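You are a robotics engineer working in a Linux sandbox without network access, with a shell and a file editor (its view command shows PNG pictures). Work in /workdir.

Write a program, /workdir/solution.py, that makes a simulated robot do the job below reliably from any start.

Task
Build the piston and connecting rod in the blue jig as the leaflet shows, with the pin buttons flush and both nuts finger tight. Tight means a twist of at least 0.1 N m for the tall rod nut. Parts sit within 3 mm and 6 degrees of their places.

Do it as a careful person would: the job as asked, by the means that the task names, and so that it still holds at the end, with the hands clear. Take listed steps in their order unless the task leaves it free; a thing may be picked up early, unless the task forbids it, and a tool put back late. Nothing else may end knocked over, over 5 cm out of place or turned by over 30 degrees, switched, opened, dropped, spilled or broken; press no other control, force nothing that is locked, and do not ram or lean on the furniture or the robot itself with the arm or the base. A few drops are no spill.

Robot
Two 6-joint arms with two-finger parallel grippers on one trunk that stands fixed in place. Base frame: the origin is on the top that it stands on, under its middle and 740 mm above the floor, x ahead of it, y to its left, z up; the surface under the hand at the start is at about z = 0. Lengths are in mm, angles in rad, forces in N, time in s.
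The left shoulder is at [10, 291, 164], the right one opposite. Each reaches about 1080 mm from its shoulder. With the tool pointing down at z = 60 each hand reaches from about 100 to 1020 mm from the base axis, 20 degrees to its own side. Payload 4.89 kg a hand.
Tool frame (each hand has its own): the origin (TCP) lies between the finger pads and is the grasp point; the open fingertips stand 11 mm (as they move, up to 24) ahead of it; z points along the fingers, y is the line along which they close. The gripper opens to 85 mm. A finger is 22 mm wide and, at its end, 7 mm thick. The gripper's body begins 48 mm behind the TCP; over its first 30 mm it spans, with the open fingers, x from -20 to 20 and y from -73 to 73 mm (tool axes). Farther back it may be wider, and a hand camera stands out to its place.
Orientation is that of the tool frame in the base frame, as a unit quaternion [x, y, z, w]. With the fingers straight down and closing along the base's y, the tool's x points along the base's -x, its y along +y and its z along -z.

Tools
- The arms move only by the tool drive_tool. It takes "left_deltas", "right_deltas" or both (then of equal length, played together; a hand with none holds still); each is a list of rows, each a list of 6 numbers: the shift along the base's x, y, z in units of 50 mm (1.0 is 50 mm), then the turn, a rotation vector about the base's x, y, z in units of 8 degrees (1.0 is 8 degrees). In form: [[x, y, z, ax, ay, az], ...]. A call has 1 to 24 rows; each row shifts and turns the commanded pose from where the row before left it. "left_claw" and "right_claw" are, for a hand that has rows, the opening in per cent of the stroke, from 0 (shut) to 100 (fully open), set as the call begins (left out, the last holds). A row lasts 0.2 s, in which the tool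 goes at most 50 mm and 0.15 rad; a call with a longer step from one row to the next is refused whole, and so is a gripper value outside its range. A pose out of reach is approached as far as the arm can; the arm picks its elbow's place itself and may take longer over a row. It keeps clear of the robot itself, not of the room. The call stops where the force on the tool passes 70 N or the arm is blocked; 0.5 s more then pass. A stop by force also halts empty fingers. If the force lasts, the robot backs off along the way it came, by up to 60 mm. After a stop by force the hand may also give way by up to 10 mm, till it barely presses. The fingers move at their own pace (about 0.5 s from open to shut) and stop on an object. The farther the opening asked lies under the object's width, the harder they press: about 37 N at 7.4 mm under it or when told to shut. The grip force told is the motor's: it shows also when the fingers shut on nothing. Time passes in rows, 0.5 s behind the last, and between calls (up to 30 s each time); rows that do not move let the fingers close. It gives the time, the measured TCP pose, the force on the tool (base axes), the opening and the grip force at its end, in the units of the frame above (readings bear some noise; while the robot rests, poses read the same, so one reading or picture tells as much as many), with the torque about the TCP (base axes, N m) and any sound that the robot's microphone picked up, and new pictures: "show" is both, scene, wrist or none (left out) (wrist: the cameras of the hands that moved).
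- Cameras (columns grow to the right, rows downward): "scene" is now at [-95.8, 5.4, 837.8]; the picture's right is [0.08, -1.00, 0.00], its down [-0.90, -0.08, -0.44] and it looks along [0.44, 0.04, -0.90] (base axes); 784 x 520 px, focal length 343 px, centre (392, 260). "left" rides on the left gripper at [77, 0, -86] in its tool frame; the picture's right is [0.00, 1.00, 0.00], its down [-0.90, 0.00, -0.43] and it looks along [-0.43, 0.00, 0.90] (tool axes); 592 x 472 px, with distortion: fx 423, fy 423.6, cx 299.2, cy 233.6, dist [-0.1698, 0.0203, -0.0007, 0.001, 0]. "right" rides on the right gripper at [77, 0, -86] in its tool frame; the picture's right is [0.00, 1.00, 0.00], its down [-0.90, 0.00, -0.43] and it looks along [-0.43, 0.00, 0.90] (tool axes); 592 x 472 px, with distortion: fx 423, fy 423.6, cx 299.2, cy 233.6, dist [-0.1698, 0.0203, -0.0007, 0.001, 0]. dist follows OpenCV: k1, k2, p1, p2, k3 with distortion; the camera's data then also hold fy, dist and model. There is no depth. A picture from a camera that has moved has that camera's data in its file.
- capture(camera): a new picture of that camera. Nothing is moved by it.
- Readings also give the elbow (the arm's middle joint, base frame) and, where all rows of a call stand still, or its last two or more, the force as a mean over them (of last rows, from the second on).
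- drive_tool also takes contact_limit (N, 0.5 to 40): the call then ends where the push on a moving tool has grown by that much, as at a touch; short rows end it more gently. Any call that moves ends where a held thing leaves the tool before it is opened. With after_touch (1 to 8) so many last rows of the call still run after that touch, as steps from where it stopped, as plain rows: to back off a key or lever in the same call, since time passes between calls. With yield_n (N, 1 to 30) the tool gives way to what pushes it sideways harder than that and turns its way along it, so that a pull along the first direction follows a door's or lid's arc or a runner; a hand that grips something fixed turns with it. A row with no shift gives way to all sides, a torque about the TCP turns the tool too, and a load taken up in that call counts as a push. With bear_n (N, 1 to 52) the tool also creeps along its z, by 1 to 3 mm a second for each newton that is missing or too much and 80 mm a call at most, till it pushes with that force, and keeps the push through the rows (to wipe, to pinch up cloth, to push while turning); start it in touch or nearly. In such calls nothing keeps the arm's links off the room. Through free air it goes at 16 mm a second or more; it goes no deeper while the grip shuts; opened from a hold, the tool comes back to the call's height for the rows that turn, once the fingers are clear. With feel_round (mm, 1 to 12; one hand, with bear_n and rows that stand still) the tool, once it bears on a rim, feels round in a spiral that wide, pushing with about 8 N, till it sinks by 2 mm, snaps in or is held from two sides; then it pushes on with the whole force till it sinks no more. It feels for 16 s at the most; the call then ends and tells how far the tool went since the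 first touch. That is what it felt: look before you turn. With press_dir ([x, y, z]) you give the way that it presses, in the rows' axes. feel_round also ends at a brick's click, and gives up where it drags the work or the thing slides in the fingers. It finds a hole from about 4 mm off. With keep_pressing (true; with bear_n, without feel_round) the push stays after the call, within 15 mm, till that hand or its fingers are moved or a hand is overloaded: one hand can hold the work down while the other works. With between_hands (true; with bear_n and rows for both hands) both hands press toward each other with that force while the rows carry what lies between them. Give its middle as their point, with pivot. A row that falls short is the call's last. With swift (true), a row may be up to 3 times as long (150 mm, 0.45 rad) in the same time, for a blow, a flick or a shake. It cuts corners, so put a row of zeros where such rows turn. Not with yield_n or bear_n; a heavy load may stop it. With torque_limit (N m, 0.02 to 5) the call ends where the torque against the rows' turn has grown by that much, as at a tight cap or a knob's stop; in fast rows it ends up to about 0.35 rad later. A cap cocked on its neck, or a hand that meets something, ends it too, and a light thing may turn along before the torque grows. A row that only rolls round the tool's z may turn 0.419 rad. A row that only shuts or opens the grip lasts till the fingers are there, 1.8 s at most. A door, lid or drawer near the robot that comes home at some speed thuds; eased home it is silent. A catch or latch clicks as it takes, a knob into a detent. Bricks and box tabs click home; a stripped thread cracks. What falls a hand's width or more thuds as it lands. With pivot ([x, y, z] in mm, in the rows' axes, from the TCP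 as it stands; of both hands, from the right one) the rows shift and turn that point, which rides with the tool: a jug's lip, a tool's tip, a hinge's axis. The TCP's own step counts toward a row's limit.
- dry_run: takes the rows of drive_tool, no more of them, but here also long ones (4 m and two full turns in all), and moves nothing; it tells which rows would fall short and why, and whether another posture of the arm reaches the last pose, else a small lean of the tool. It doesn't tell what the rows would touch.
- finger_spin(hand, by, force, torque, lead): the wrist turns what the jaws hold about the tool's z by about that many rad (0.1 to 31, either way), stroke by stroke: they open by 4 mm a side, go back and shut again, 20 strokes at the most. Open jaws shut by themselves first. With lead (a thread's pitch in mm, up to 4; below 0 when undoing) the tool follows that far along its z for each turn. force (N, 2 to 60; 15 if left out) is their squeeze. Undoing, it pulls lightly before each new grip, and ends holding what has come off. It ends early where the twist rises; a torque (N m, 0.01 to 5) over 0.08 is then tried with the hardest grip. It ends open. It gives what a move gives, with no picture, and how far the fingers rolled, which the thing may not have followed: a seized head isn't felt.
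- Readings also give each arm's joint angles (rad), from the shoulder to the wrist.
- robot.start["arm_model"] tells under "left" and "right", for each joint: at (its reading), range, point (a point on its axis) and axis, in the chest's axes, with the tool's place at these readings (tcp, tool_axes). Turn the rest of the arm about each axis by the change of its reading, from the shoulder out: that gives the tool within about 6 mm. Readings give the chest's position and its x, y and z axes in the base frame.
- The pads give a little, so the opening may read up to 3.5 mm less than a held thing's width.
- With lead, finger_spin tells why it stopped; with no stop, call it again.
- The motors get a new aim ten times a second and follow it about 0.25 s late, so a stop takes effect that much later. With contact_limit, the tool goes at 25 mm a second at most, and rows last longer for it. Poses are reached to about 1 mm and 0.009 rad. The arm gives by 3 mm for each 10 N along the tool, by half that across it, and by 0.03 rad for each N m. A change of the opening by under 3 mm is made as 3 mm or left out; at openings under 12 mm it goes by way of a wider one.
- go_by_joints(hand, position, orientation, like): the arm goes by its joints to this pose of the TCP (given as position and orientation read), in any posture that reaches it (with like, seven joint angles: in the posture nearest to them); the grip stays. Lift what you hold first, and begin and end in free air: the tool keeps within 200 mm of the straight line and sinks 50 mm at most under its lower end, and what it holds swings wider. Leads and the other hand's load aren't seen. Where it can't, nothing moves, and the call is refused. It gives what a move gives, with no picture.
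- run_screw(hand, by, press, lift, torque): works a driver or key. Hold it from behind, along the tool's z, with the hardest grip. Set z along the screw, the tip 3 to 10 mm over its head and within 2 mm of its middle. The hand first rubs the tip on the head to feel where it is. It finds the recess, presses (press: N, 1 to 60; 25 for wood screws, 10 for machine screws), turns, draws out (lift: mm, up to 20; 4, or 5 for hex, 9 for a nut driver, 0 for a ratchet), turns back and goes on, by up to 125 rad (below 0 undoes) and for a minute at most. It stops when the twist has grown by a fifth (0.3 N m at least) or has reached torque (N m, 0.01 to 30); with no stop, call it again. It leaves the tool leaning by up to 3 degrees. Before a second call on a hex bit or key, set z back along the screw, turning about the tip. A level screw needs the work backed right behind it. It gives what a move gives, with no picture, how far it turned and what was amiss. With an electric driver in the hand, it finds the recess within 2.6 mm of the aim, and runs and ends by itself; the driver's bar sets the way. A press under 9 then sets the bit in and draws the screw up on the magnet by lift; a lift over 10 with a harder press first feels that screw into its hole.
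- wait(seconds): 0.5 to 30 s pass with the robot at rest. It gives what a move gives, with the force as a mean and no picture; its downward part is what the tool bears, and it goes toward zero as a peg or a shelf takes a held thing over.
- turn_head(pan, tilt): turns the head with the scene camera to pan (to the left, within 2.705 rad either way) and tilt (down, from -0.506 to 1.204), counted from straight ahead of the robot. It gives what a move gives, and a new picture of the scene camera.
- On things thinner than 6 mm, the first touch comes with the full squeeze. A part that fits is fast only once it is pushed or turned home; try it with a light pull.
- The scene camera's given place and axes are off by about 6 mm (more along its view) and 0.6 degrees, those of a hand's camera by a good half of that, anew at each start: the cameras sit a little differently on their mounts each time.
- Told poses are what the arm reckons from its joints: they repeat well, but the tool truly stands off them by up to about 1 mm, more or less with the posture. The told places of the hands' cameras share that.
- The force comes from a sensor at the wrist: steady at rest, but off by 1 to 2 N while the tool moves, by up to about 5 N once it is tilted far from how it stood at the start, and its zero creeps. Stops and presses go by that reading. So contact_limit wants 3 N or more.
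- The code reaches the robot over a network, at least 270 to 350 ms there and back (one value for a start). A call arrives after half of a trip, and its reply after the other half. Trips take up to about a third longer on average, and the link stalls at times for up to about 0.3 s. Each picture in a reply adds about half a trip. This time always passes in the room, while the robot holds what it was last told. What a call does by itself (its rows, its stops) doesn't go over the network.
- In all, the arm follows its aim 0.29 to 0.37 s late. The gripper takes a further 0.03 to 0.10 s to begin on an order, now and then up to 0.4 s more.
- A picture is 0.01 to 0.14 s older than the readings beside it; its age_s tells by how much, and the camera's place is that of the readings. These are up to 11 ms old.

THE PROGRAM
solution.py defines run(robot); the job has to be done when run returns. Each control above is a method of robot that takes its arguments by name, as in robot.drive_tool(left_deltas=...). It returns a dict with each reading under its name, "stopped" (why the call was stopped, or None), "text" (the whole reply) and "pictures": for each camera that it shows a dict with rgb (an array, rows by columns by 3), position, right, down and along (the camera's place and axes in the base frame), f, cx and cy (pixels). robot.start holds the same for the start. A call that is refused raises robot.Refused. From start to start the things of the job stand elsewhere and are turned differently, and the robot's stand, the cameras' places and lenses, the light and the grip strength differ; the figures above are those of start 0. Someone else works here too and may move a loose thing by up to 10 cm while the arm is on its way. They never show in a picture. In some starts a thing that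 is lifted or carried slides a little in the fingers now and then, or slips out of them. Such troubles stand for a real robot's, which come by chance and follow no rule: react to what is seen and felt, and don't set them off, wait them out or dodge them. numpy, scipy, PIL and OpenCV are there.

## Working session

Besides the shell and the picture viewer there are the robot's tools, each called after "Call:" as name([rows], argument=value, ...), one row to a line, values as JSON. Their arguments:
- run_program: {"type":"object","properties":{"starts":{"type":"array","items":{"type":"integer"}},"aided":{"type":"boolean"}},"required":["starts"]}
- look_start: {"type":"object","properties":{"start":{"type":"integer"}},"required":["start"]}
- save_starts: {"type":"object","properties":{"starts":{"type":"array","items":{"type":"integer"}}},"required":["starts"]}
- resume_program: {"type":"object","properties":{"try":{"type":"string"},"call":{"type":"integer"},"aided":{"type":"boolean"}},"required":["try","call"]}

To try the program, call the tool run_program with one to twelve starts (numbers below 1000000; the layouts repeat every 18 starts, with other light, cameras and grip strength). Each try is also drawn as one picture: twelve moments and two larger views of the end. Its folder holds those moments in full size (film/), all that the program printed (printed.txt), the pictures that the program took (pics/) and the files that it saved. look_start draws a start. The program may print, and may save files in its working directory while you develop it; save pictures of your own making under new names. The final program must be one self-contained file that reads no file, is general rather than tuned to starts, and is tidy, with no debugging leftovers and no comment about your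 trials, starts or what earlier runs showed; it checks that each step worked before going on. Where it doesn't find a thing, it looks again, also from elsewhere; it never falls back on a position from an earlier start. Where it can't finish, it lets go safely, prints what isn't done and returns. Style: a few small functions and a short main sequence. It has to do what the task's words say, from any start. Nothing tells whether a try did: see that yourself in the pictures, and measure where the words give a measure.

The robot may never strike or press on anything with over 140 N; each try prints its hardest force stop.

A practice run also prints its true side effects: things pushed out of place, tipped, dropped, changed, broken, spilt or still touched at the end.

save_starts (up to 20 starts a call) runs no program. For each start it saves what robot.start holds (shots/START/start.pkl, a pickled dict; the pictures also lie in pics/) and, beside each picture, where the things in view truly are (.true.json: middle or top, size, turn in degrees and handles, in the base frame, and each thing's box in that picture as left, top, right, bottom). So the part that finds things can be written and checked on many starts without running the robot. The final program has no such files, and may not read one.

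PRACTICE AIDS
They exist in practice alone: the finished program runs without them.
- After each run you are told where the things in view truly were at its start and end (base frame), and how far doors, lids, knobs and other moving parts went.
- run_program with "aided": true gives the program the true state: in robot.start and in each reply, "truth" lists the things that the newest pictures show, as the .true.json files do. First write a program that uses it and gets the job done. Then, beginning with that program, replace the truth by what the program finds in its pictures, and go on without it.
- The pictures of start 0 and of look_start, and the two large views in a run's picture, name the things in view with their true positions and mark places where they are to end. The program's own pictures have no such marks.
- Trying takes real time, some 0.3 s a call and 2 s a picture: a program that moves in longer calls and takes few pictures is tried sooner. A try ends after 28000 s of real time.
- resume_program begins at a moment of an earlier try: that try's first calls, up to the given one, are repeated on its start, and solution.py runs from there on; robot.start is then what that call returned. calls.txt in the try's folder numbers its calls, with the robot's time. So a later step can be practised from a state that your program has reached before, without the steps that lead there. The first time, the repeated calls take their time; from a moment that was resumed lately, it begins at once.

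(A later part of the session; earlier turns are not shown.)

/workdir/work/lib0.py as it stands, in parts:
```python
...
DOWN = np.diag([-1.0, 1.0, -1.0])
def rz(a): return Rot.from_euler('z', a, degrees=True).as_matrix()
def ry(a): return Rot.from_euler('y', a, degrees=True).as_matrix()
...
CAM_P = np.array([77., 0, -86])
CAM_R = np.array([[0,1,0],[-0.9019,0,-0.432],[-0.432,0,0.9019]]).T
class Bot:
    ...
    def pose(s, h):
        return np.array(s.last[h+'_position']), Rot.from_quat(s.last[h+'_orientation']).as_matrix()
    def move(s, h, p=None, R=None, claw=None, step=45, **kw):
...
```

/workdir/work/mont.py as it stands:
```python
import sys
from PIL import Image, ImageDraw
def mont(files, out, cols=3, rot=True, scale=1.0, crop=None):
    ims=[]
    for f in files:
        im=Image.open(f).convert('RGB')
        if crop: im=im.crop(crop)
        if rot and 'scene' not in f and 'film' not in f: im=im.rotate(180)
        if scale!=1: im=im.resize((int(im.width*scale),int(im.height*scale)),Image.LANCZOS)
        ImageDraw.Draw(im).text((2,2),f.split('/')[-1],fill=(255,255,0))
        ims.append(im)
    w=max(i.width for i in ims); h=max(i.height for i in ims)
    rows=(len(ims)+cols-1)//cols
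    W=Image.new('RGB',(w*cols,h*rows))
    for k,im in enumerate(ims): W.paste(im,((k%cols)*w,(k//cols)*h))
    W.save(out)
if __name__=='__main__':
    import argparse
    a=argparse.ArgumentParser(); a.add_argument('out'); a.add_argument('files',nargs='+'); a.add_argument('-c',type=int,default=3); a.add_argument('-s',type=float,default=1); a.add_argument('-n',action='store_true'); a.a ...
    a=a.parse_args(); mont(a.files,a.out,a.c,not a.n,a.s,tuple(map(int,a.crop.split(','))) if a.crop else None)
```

View /workdir/work/m.png

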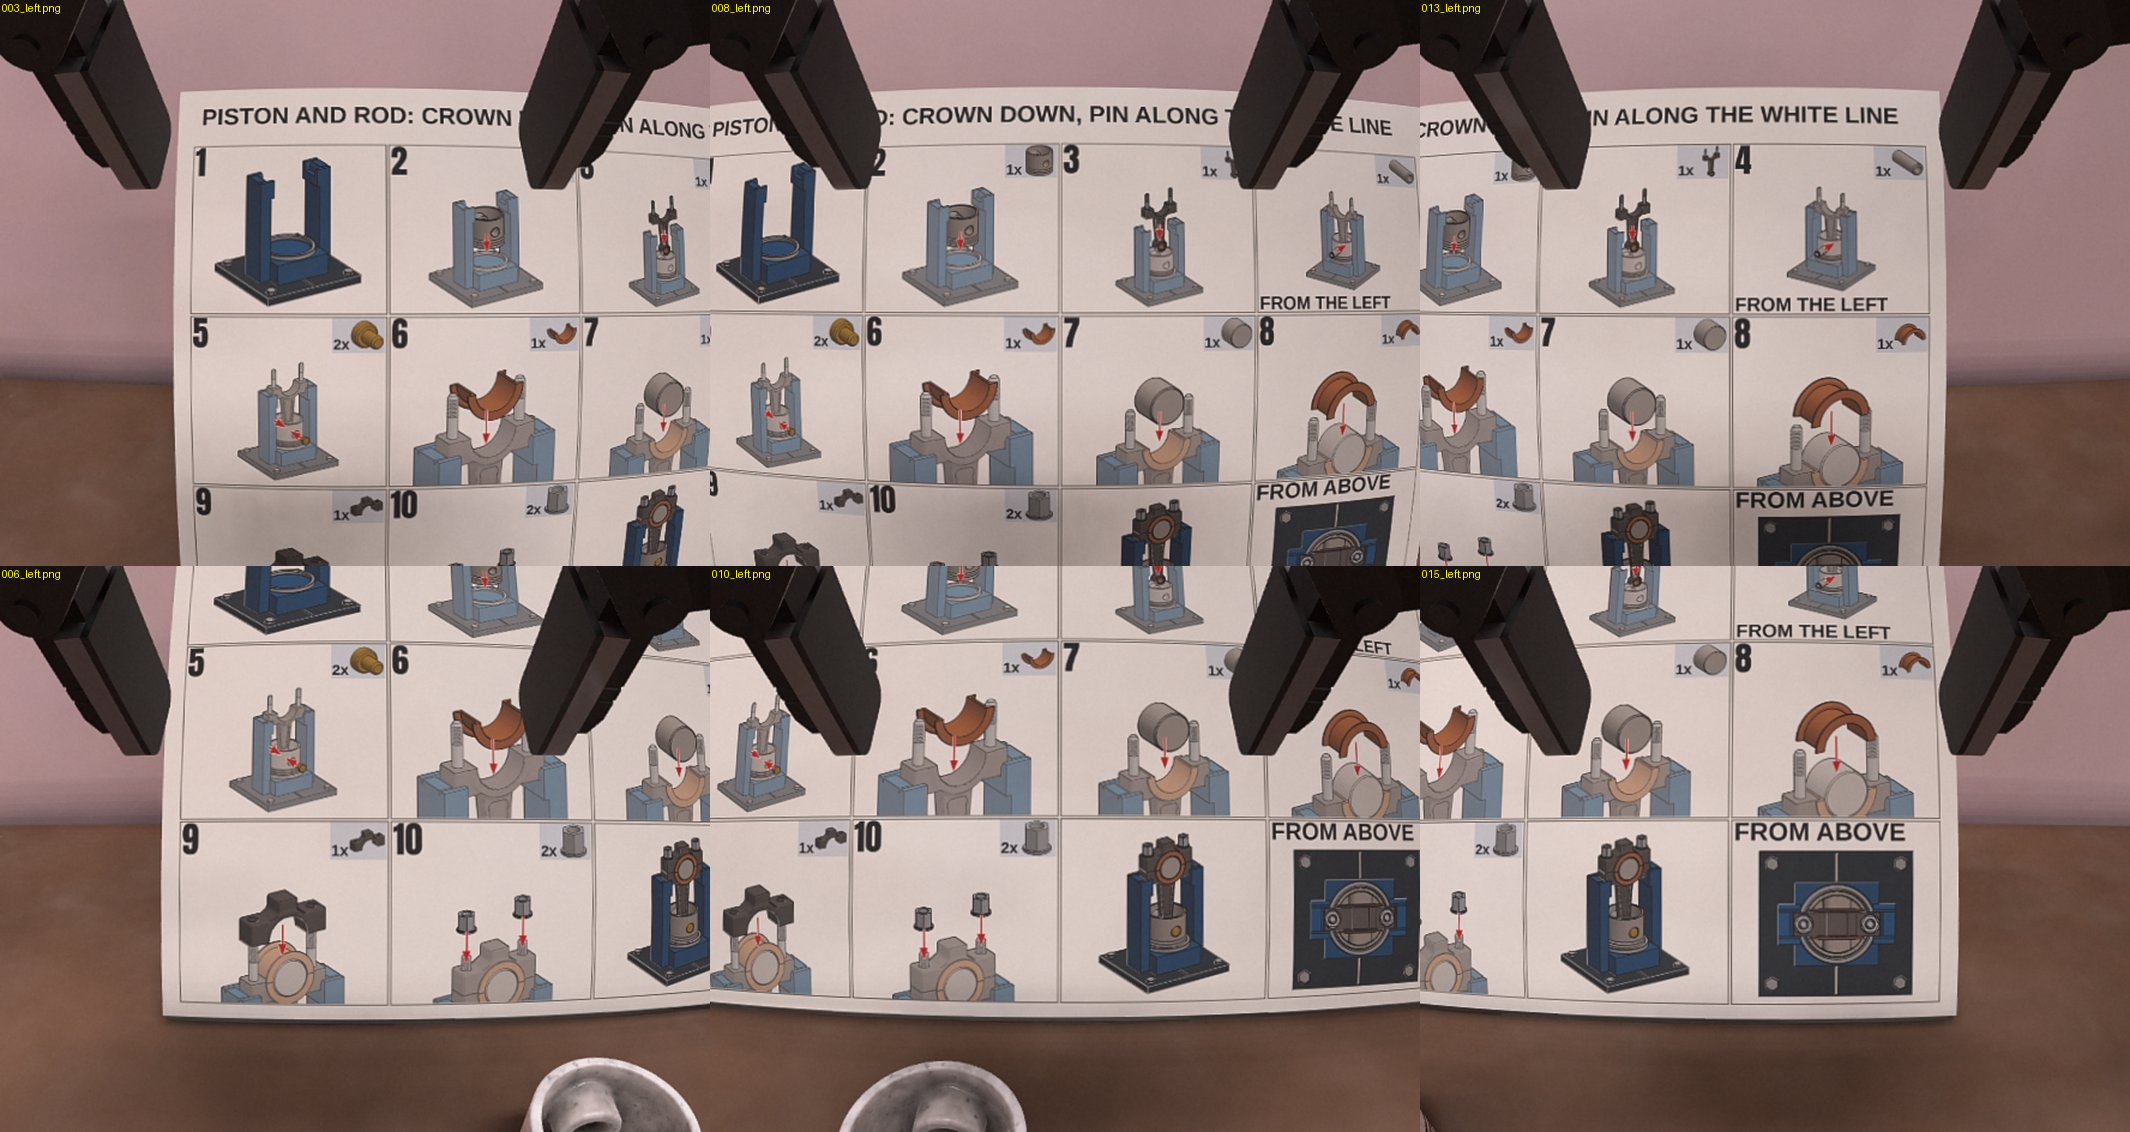

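View /workdir/work/m2.png

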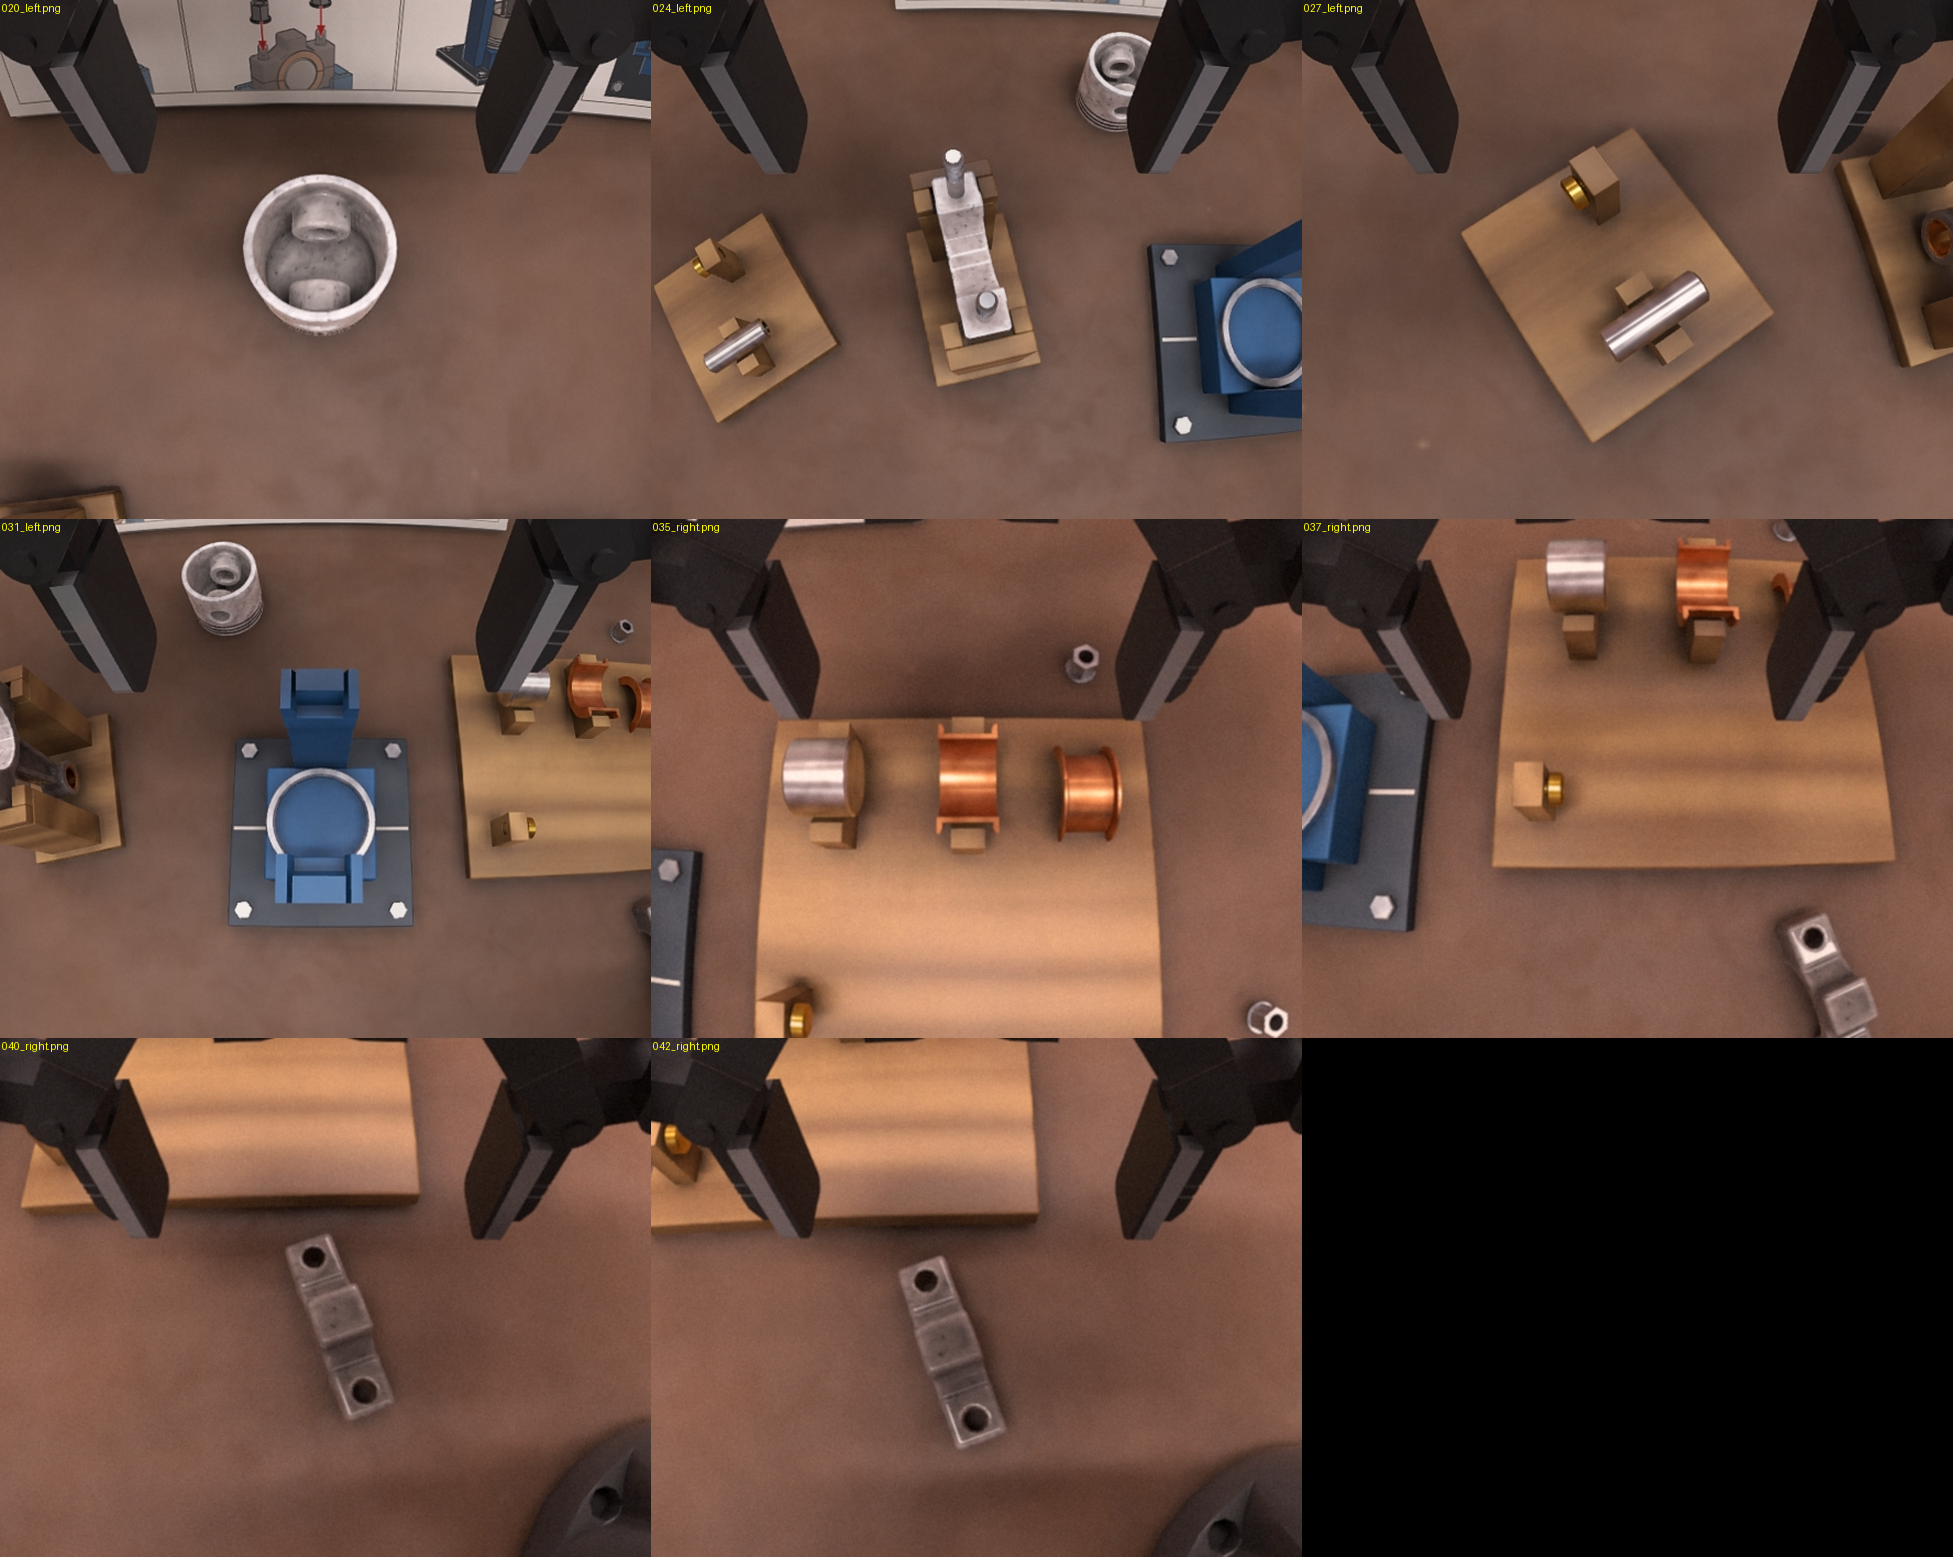

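```bash
cd /workdir; ls -la runs/002_start0/film | head -20; python3 -c "
from PIL import Image
print(Image.open('runs/002_start0/film.png').size)"
```

```text
total 3160
drwxr-xr-x 2 agent agent   4096 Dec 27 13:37 .
drwxr-xr-x 4 agent agent   4096 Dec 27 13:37 ..
-rw-r--r-- 1 agent agent 283294 Jan  1  1970 00_0s.png
-rw-r--r-- 1 agent agent 262306 Jan  1  1970 01_6s.png
-rw-r--r-- 1 agent agent 262306 Jan  1  1970 02_6s.png
-rw-r--r-- 1 agent agent 267354 Jan  1  1970 03_12s.png
-rw-r--r-- 1 agent agent 266235 Jan  1  1970 04_19s.png
-rw-r--r-- 1 agent agent 265791 Jan  1  1970 05_25s.png
-rw-r--r-- 1 agent agent 265791 Jan  1  1970 06_25s.png
-rw-r--r-- 1 agent agent 260905 Jan  1  1970 07_31s.png
-rw-r--r-- 1 agent agent 266827 Jan  1  1970 08_36s.png
-rw-r--r-- 1 agent agent 260086 Jan  1  1970 09_43s.png
-rw-r--r-- 1 agent agent 260086 Jan  1  1970 10_43s.png
-rw-r--r-- 1 agent agent 280521 Jan  1  1970 11_45s.png
(1280, 1000)
```

View /workdir/runs/002_start0/film.png

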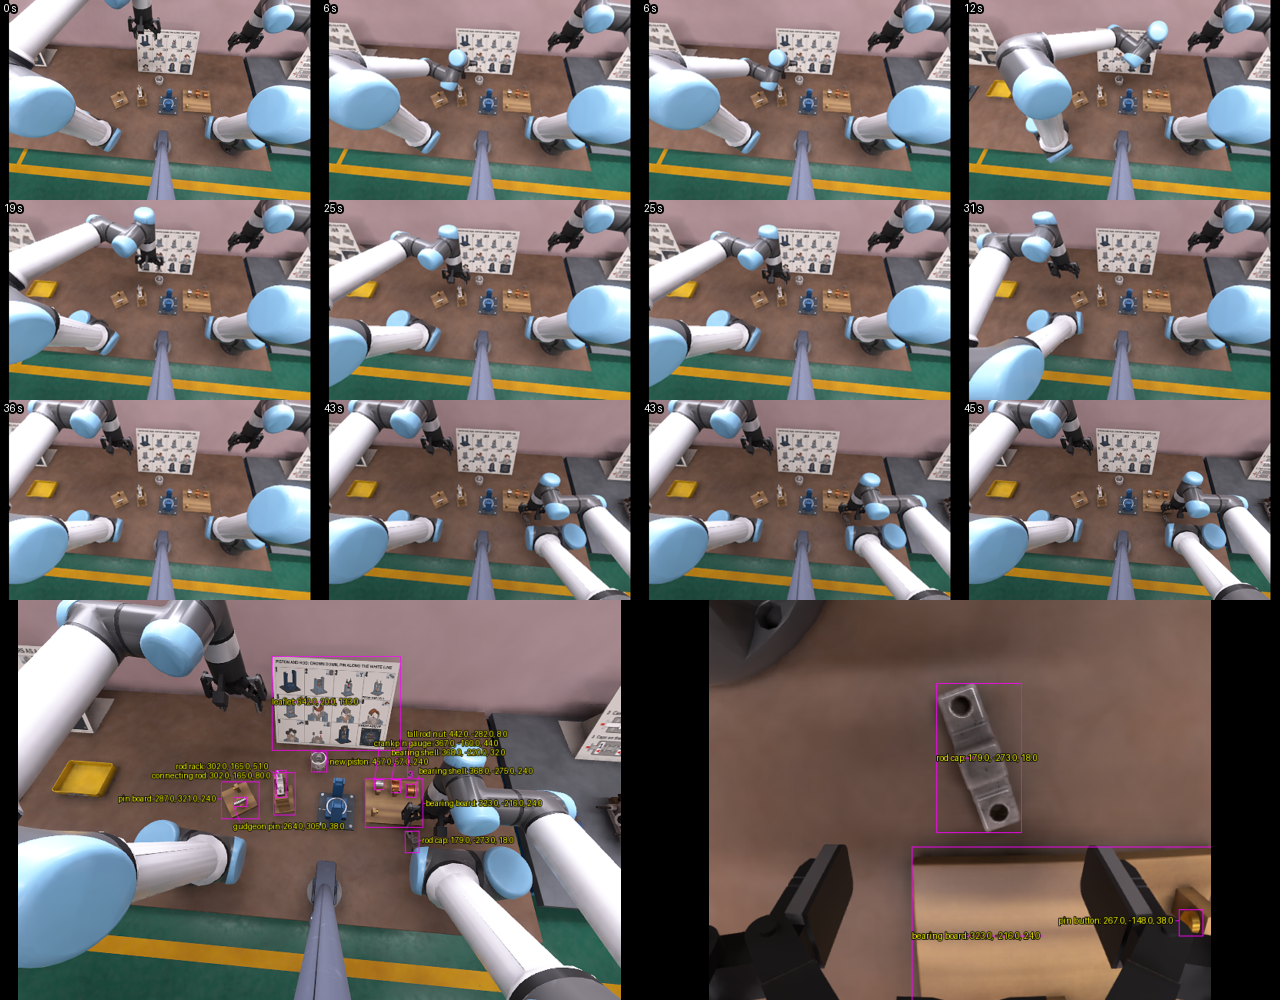

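```bash
cd /workdir; cat > work/explore2.py <<'EOF'
def run(robot):
    b = Bot(robot)
    def go(h, target, dist, yaw, pitch, up=True):
        R = rz(yaw) @ ry(-(pitch-25.6)) @ DOWN
        p = np.array(target) - R @ CAM_R[:,2]*dist - R @ CAM_P
        p0, R0 = b.pose(h)
        if up:
            b.move(h, [p0[0], p0[1], max(p0[2], 230)])
            b.move(h, [p[0], p[1], max(p[2], 230)], R)
        b.move(h, p, R)
        b.move(h, p, R)
        robot.capture(camera=h)
    J = [272, -20, 70]
    b.move('left', [400, 150, 390])
    b.move('right', [450, -450, 330])
    go('left', J, 240, 0, 20); go('left', J, 240, -45, 25); go('left', J, 240, -90, 25); go('left', J, 240, -135, 30)
    go('left', J, 240, 45, 25); go('left', J, 240, 90, 25)
    go('left', J, 230, -40, 60); go('left', J, 230, -130, 55)
    RK = [302, 165, 80]
    go('left', RK, 220, -77, 75); go('left', RK, 220, -77, 45); go('left', RK, 230, -120, 55); go('left', RK, 230, 0, 35); go('left', RK, 220, -77, 10)
    PB = [287, 321, 30]
    go('left', PB, 170, -56, 50); go('left', PB, 170, -56, 20); go('left', [316,332,38], 150, 34, 30); go('left', [264,305,38], 150, 34, 30); go('left', PB, 170, -146, 55)
    P = [457, 57, 24]
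    go('left', P, 170, -90, 10); go('left', P, 170, -80, 60);  go('left', P, 170, 0, 45)
    b.move('left', [380, 200, 260], DOWN)
    b.move('left', [420, 350, 300], DOWN)
    go('right', J, 240, 0, 20); go('right', J, 240, 45, 25); go('right', J, 240, 90, 25); go('right', J, 240, -45, 25)
    go('right', J, 220, 90, 70); go('right', J, 220, 120, 55)
    B = [368, -220, 30]
    go('right', B, 190, 90, 60); go('right', B, 190, 130, 55); go('right', B, 180, 0, 50); go('right', B, 190, 90, 15); go('right', B, 200, -60, 50)
    go('right', [267,-148,38], 150, 0, 30); go('right', [267,-148,38], 150, 90, 55)
    go('right', [442,-282,8], 150, 0, 25); go('right', [442,-282,8], 150, 100, 55)
    go('right', [179,-273,18], 170, -160+360-30, 45)
    # the other gripper
    b.move('right', [380, -200, 300], DOWN)
    b.move('left', [380, 100, 250], DOWN, claw=100)
    go('right', [380, 100, 330], 300, 90, 88, False)
    b.move('left', [380, 100, 250], rz(90)@DOWN)
    robot.capture(camera='right')
    b.move('left', [380, 100, 250], rz(90)@DOWN, claw=20); robot.wait(seconds=1)
    robot.capture(camera='right'); robot.capture(camera='left')
    b.move('left', [380, 100, 250], rz(90)@DOWN, claw=0); robot.wait(seconds=1)
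    robot.capture(camera='right'); robot.capture(camera='left')
    b.move('left', [420, 300, 300], DOWN)
    go('right', [0, 0, 150], 400, 170, 80, False)
EOF
cat work/lib0.py work/explore2.py > solution.py
```

```text
(no output)
```

Call:
run_program(starts=[0])

```text
start 0: the program ran to its end; ended at 322 s after 208 calls; force stops 0; side effects: none; picture: runs/003_start0/film.png
truly, at the start (base frame, mm): new piston middle [457.0, 57.0, 24.0], turned 179.0 degrees; connecting rod middle [302.0, 165.0, 80.0], turned -77.0 degrees; gudgeon pin middle [264.0, 305.0, 38.0], turned -56.0 degrees; pin button middle [316.0, 332.0, 38.0], turned 124.0 degrees; bearing shell middle [368.0, -220.0, 32.0], turned -89.0 degrees; crankpin gauge middle [367.0, -160.0, 44.0], turned -89.0 degrees; bearing shell middle [368.0, -275.0, 24.0], turned -89.0 degrees; rod cap middle [179.0, -273.0, 18.0], turned -70.0 degrees; tall rod nut middle [254.0, -370.0, 8.0], turned 149.0 degrees; tall rod nut middle [442.0, -282.0, 8.0], turned 23.0 degrees; leaflet middle [642.0, 20.0, 133.0], turned -90.0 degrees; rod rack middle [302.0, 165.0, 51.0], turned -77.0 degrees; bearing board middle [323.0, -216.0, 24.0], turned -89.0 degrees
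truly, at the end (base frame, mm): new piston middle [457.0, 57.0, 24.0], turned 179.0 degrees; connecting rod middle [302.0, 165.0, 80.0], turned -77.0 degrees; gudgeon pin middle [264.0, 305.0, 38.0], turned -56.0 degrees; bearing shell middle [368.0, -220.0, 32.0], turned -89.0 degrees; crankpin gauge middle [367.0, -160.0, 44.0], turned -89.0 degrees; bearing shell middle [368.0, -275.0, 24.0], turned -89.0 degrees; rod cap middle [179.0, -273.0, 18.0], turned -70.0 degrees; tall rod nut middle [254.0, -370.0, 8.0], turned 149.0 degrees; tall rod nut middle [442.0, -282.0, 8.0], turned 23.0 degrees; bearing board middle [323.0, -216.0, 24.0], turned -89.0 degrees; rod rack middle [302.0, 165.0, 51.0], turned -77.0 degrees; pin board middle [287.0, 321.0, 24.0], turned -56.0 degrees; leaflet middle [642.0, 20.0, 133.0], turned -90.0 degrees
.014]
right to [ 444.4 -295.4  230. ] err [ 0.2 -0.6  1.6] [-0.17 -0.39  0.05] F [0.5, -0.9, -1.0] w 85.1 q [-0.319, -0.216, 0.0, 2.075, 1.602, 1.124, -2.126]
right to [ 444.4 -295.4   56.9] err [ 0.   0.3 -0.5] [0.12 0.09 0.25] F [0.4, -1.5, -0.6] w 85.1 q [-0.318, 0.068, 0.0, 2.354, 2.157, 1.124, -2.128]
right to [ 444.4 -295.4   56.9] err [ 0.1 -0.8 -0.5] [-0.04 -0.06  0.13] F [-0.2, -1.2, -0.4] w 85.1 q [-0.319, 0.066, 0.0, 2.356, 2.159, 1.124, -2.128]
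right to [ 444.5 -296.2  230. ] err [0.  0.9 0.4] [ 0.   -0.03 -0.51] F [0.1, -1.3, -0.7] w 85.1 q [-0.318, -0.216, 0.0, 2.079, 1.607, 1.124, -2.115]
right to [ 197.7 -276.3  230. ] err [-0.2 -0.8  0. ] [-0.39 -0.06  0.28] F [0.5, 0.3, 0.4] w 85.1 q [-0.014, -0.693, 0.0, 2.264, 1.236, 1.525, -2.993]
right to [ 197.7 -276.3   82.7] err [-0.2 -0.5  0.7] [ 0.04  0.49 -0.24] F [0.2, 0.5, 1.0] w 85.1 q [-0.023, -0.564, 0.0, 2.608, 1.698, 1.518, -2.995]
right to [ 197.7 -276.3   82.7] err [ 0.8  0.9 -0.3] [ 0.07 -0.24  0.33] F [0.4, 0.4, 0.6] w 85.1 q [-0.014, -0.567, 0.0, 2.613, 1.714, 1.518, -2.997]
right to [ 380. -200.  300.] err [-1.3 -0.5  0.4] [-0.11  0.   -0.11] F [-0.6, 0.3, 0.0] w 85.1 q [0.25, -0.305, 0.0, 1.946, 1.639, 1.573, 0.253]
left to [380. 100. 250.] err [ 0.1 -0.3 -0.2] [ 0.34  0.23 -0.23] F [0.4, 0.6, 0.1] w 85.1 q [0.487, -0.11, 0.0, 1.923, 1.808, 1.574, 0.483]
right to [380.  -87.9 368.9] err [ 0.7  0.9 -0.2] [ 0.12 -0.1  -0.15] F [0.8, -3.5, -2.4] w 85.1 q [-0.051, -0.419, 0.0, 2.15, 1.642, 0.482, -1.674]
right to [380.  -87.9 368.9] err [-0.1 -0.4 -0.1] [-0.35  0.38 -0.15] F [1.1, -3.7, -2.2] w 85.1 q [-0.051, -0.419, 0.0, 2.145, 1.628, 0.49, -1.674]
left to [380. 100. 250.] err [ 0.2 -0.3 -0.4] [0.57 0.08 0.16] F [0.8, 0.3, -0.2] w 85.1 q [0.49, -0.108, 0.0, 1.922, 1.808, 1.58, 2.065]
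left to [380. 100. 250.] err [-0.2  0.3  0.2] [-0.49  0.    0.16] F [0.4, -0.2, 0.0] w 16.5 q [0.48, -0.119, 0.0, 1.93, 1.817, 1.564, 2.053]
left to [380. 100. 250.] err [-0.2  0.2  0.2] [ 0.24  0.08 -0.4 ] F [0.1, -0.3, 0.3] w 0.0 q [0.485, -0.113, 0.0, 1.925, 1.81, 1.573, 2.049]
left to [420. 300. 300.] err [-0.5 -0.3  0.9] [-0.34 -0.11  0.  ] F [0.3, -0.2, -0.1] w 0.0 q [-0.044, -0.33, 0.0, 1.96, 1.63, 1.564, -0.044]
right to [274.9 -48.5 232. ] err [ 0.3 -0.4 -0. ] [0.27 0.2  0.19] F [1.3, 0.3, 0.1] w 85.1 q [0.433, 0.187, 0.0, 1.731, 1.061, 1.087, -2.765]
right to [274.9 -48.5 232. ] err [ 0.5 -0.2  0.3] [-0.26  0.09  0.2 ] F [1.0, 0.4, 0.3] w 85.1 q [0.436, 0.188, 0.0, 1.728, 1.061, 1.091, -2.754]
```

```bash
cd /workdir; ls runs; ls runs/003_start0/pics/*.png | xargs -n1 basename | tr '\n' ' '; grep STOP runs/003_start0/printed.txt; python3 - <<'EOF'
import re
for l in open('/workdir/runs/003_start0/printed.txt'):
    m=re.search(r'err \[(.*?)\]',l)
    if m and max(abs(float(x)) for x in m.group(1).split())>2: print(l[:200].strip())
EOF
```

```text
002_start0
003_start0
000_left.png 000_right.png 000_scene.png 008_left.png 014_left.png 020_left.png 026_left.png 032_left.png 038_left.png 044_left.png 050_left.png 056_left.png 062_left.png 068_left.png 074_left.png 080_left.png 086_left.png 092_left.png 098_left.png 104_left.png 110_left.png 116_left.png 122_left.png 128_left.png 136_right.png 142_right.png 147_right.png 153_right.png 159_right.png 164_right.png 170_right.png 176_right.png 181_right.png 187_right.png 193_right.png 198_right.png 204_right.png 209_right.png 215_right.png 221_right.png 226_right.png 229_right.png 232_right.png 233_left.png 236_right.png 237_left.png 242_right.png left to [280.2 259.6 230. ] err [  3.7 -18.6  -0.1] [ 1.48 -0.34 -4.19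] F [-1.3, -0.1, 0.4] w 85.1 q [-0.75, -0.909, 0.0, 2.431, 0.97, 0.904, -2.368]
left to [280.2 259.6 139.5] err [  3.3 -17.9  87.5] [ 1.56 -0.14 -4.37] F [-1.5, -0.5, 0.8] w 85.1 q [-0.752, -0.906, 0.0, 2.436, 0.976, 0.908, -2.37]
left to [280.2 259.6 139.5] err [  3.4 -17.7  85.2] [ 1.56 -0.14 -4.37] F [-1.5, 0.3, 0.7] w 85.1 q [-0.752, -0.906, 0.0, 2.443, 0.983, 0.908, -2.37]
left to [273.3 341.4 230. ] err [  3.9 -24.1   0.1] [ 4.84  1.84 -2.46] F [0.0, -0.1, -0.3] w 85.1 q [-0.663, -1.054, 0.0, 2.402, 1.326, 1.232, -1.689]
left to [273.3 341.4  92.8] err [  3.9 -23.8 136.5] [ 4.8   2.01 -2.44] F [-0.1, 0.1, 0.1] w 85.1 q [-0.661, -1.052, 0.0, 2.403, 1.33, 1.234, -1.688]
left to [273.3 341.4  92.8] err [  3.9 -23.8 136.5] [ 4.8   2.01 -2.44] F [-0.2, 0.2, 0.1] w 85.1 q [-0.661, -1.052, 0.0, 2.403, 1.33, 1.234, -1.688]
```

```bash
cd /workdir; P=runs/003_start0/pics; python3 work/mont.py work/m.png $P/{044,050,056,062,068,074,086,092,098,110,122,128}_left.png -c 4 -s 0.9;  python3 work/mont.py work/m2.png $P/{159,164,170,176,181,198,204,215,226,229,236,242}_right.png -c 4 -s 0.9
```

```text
(no output)
```

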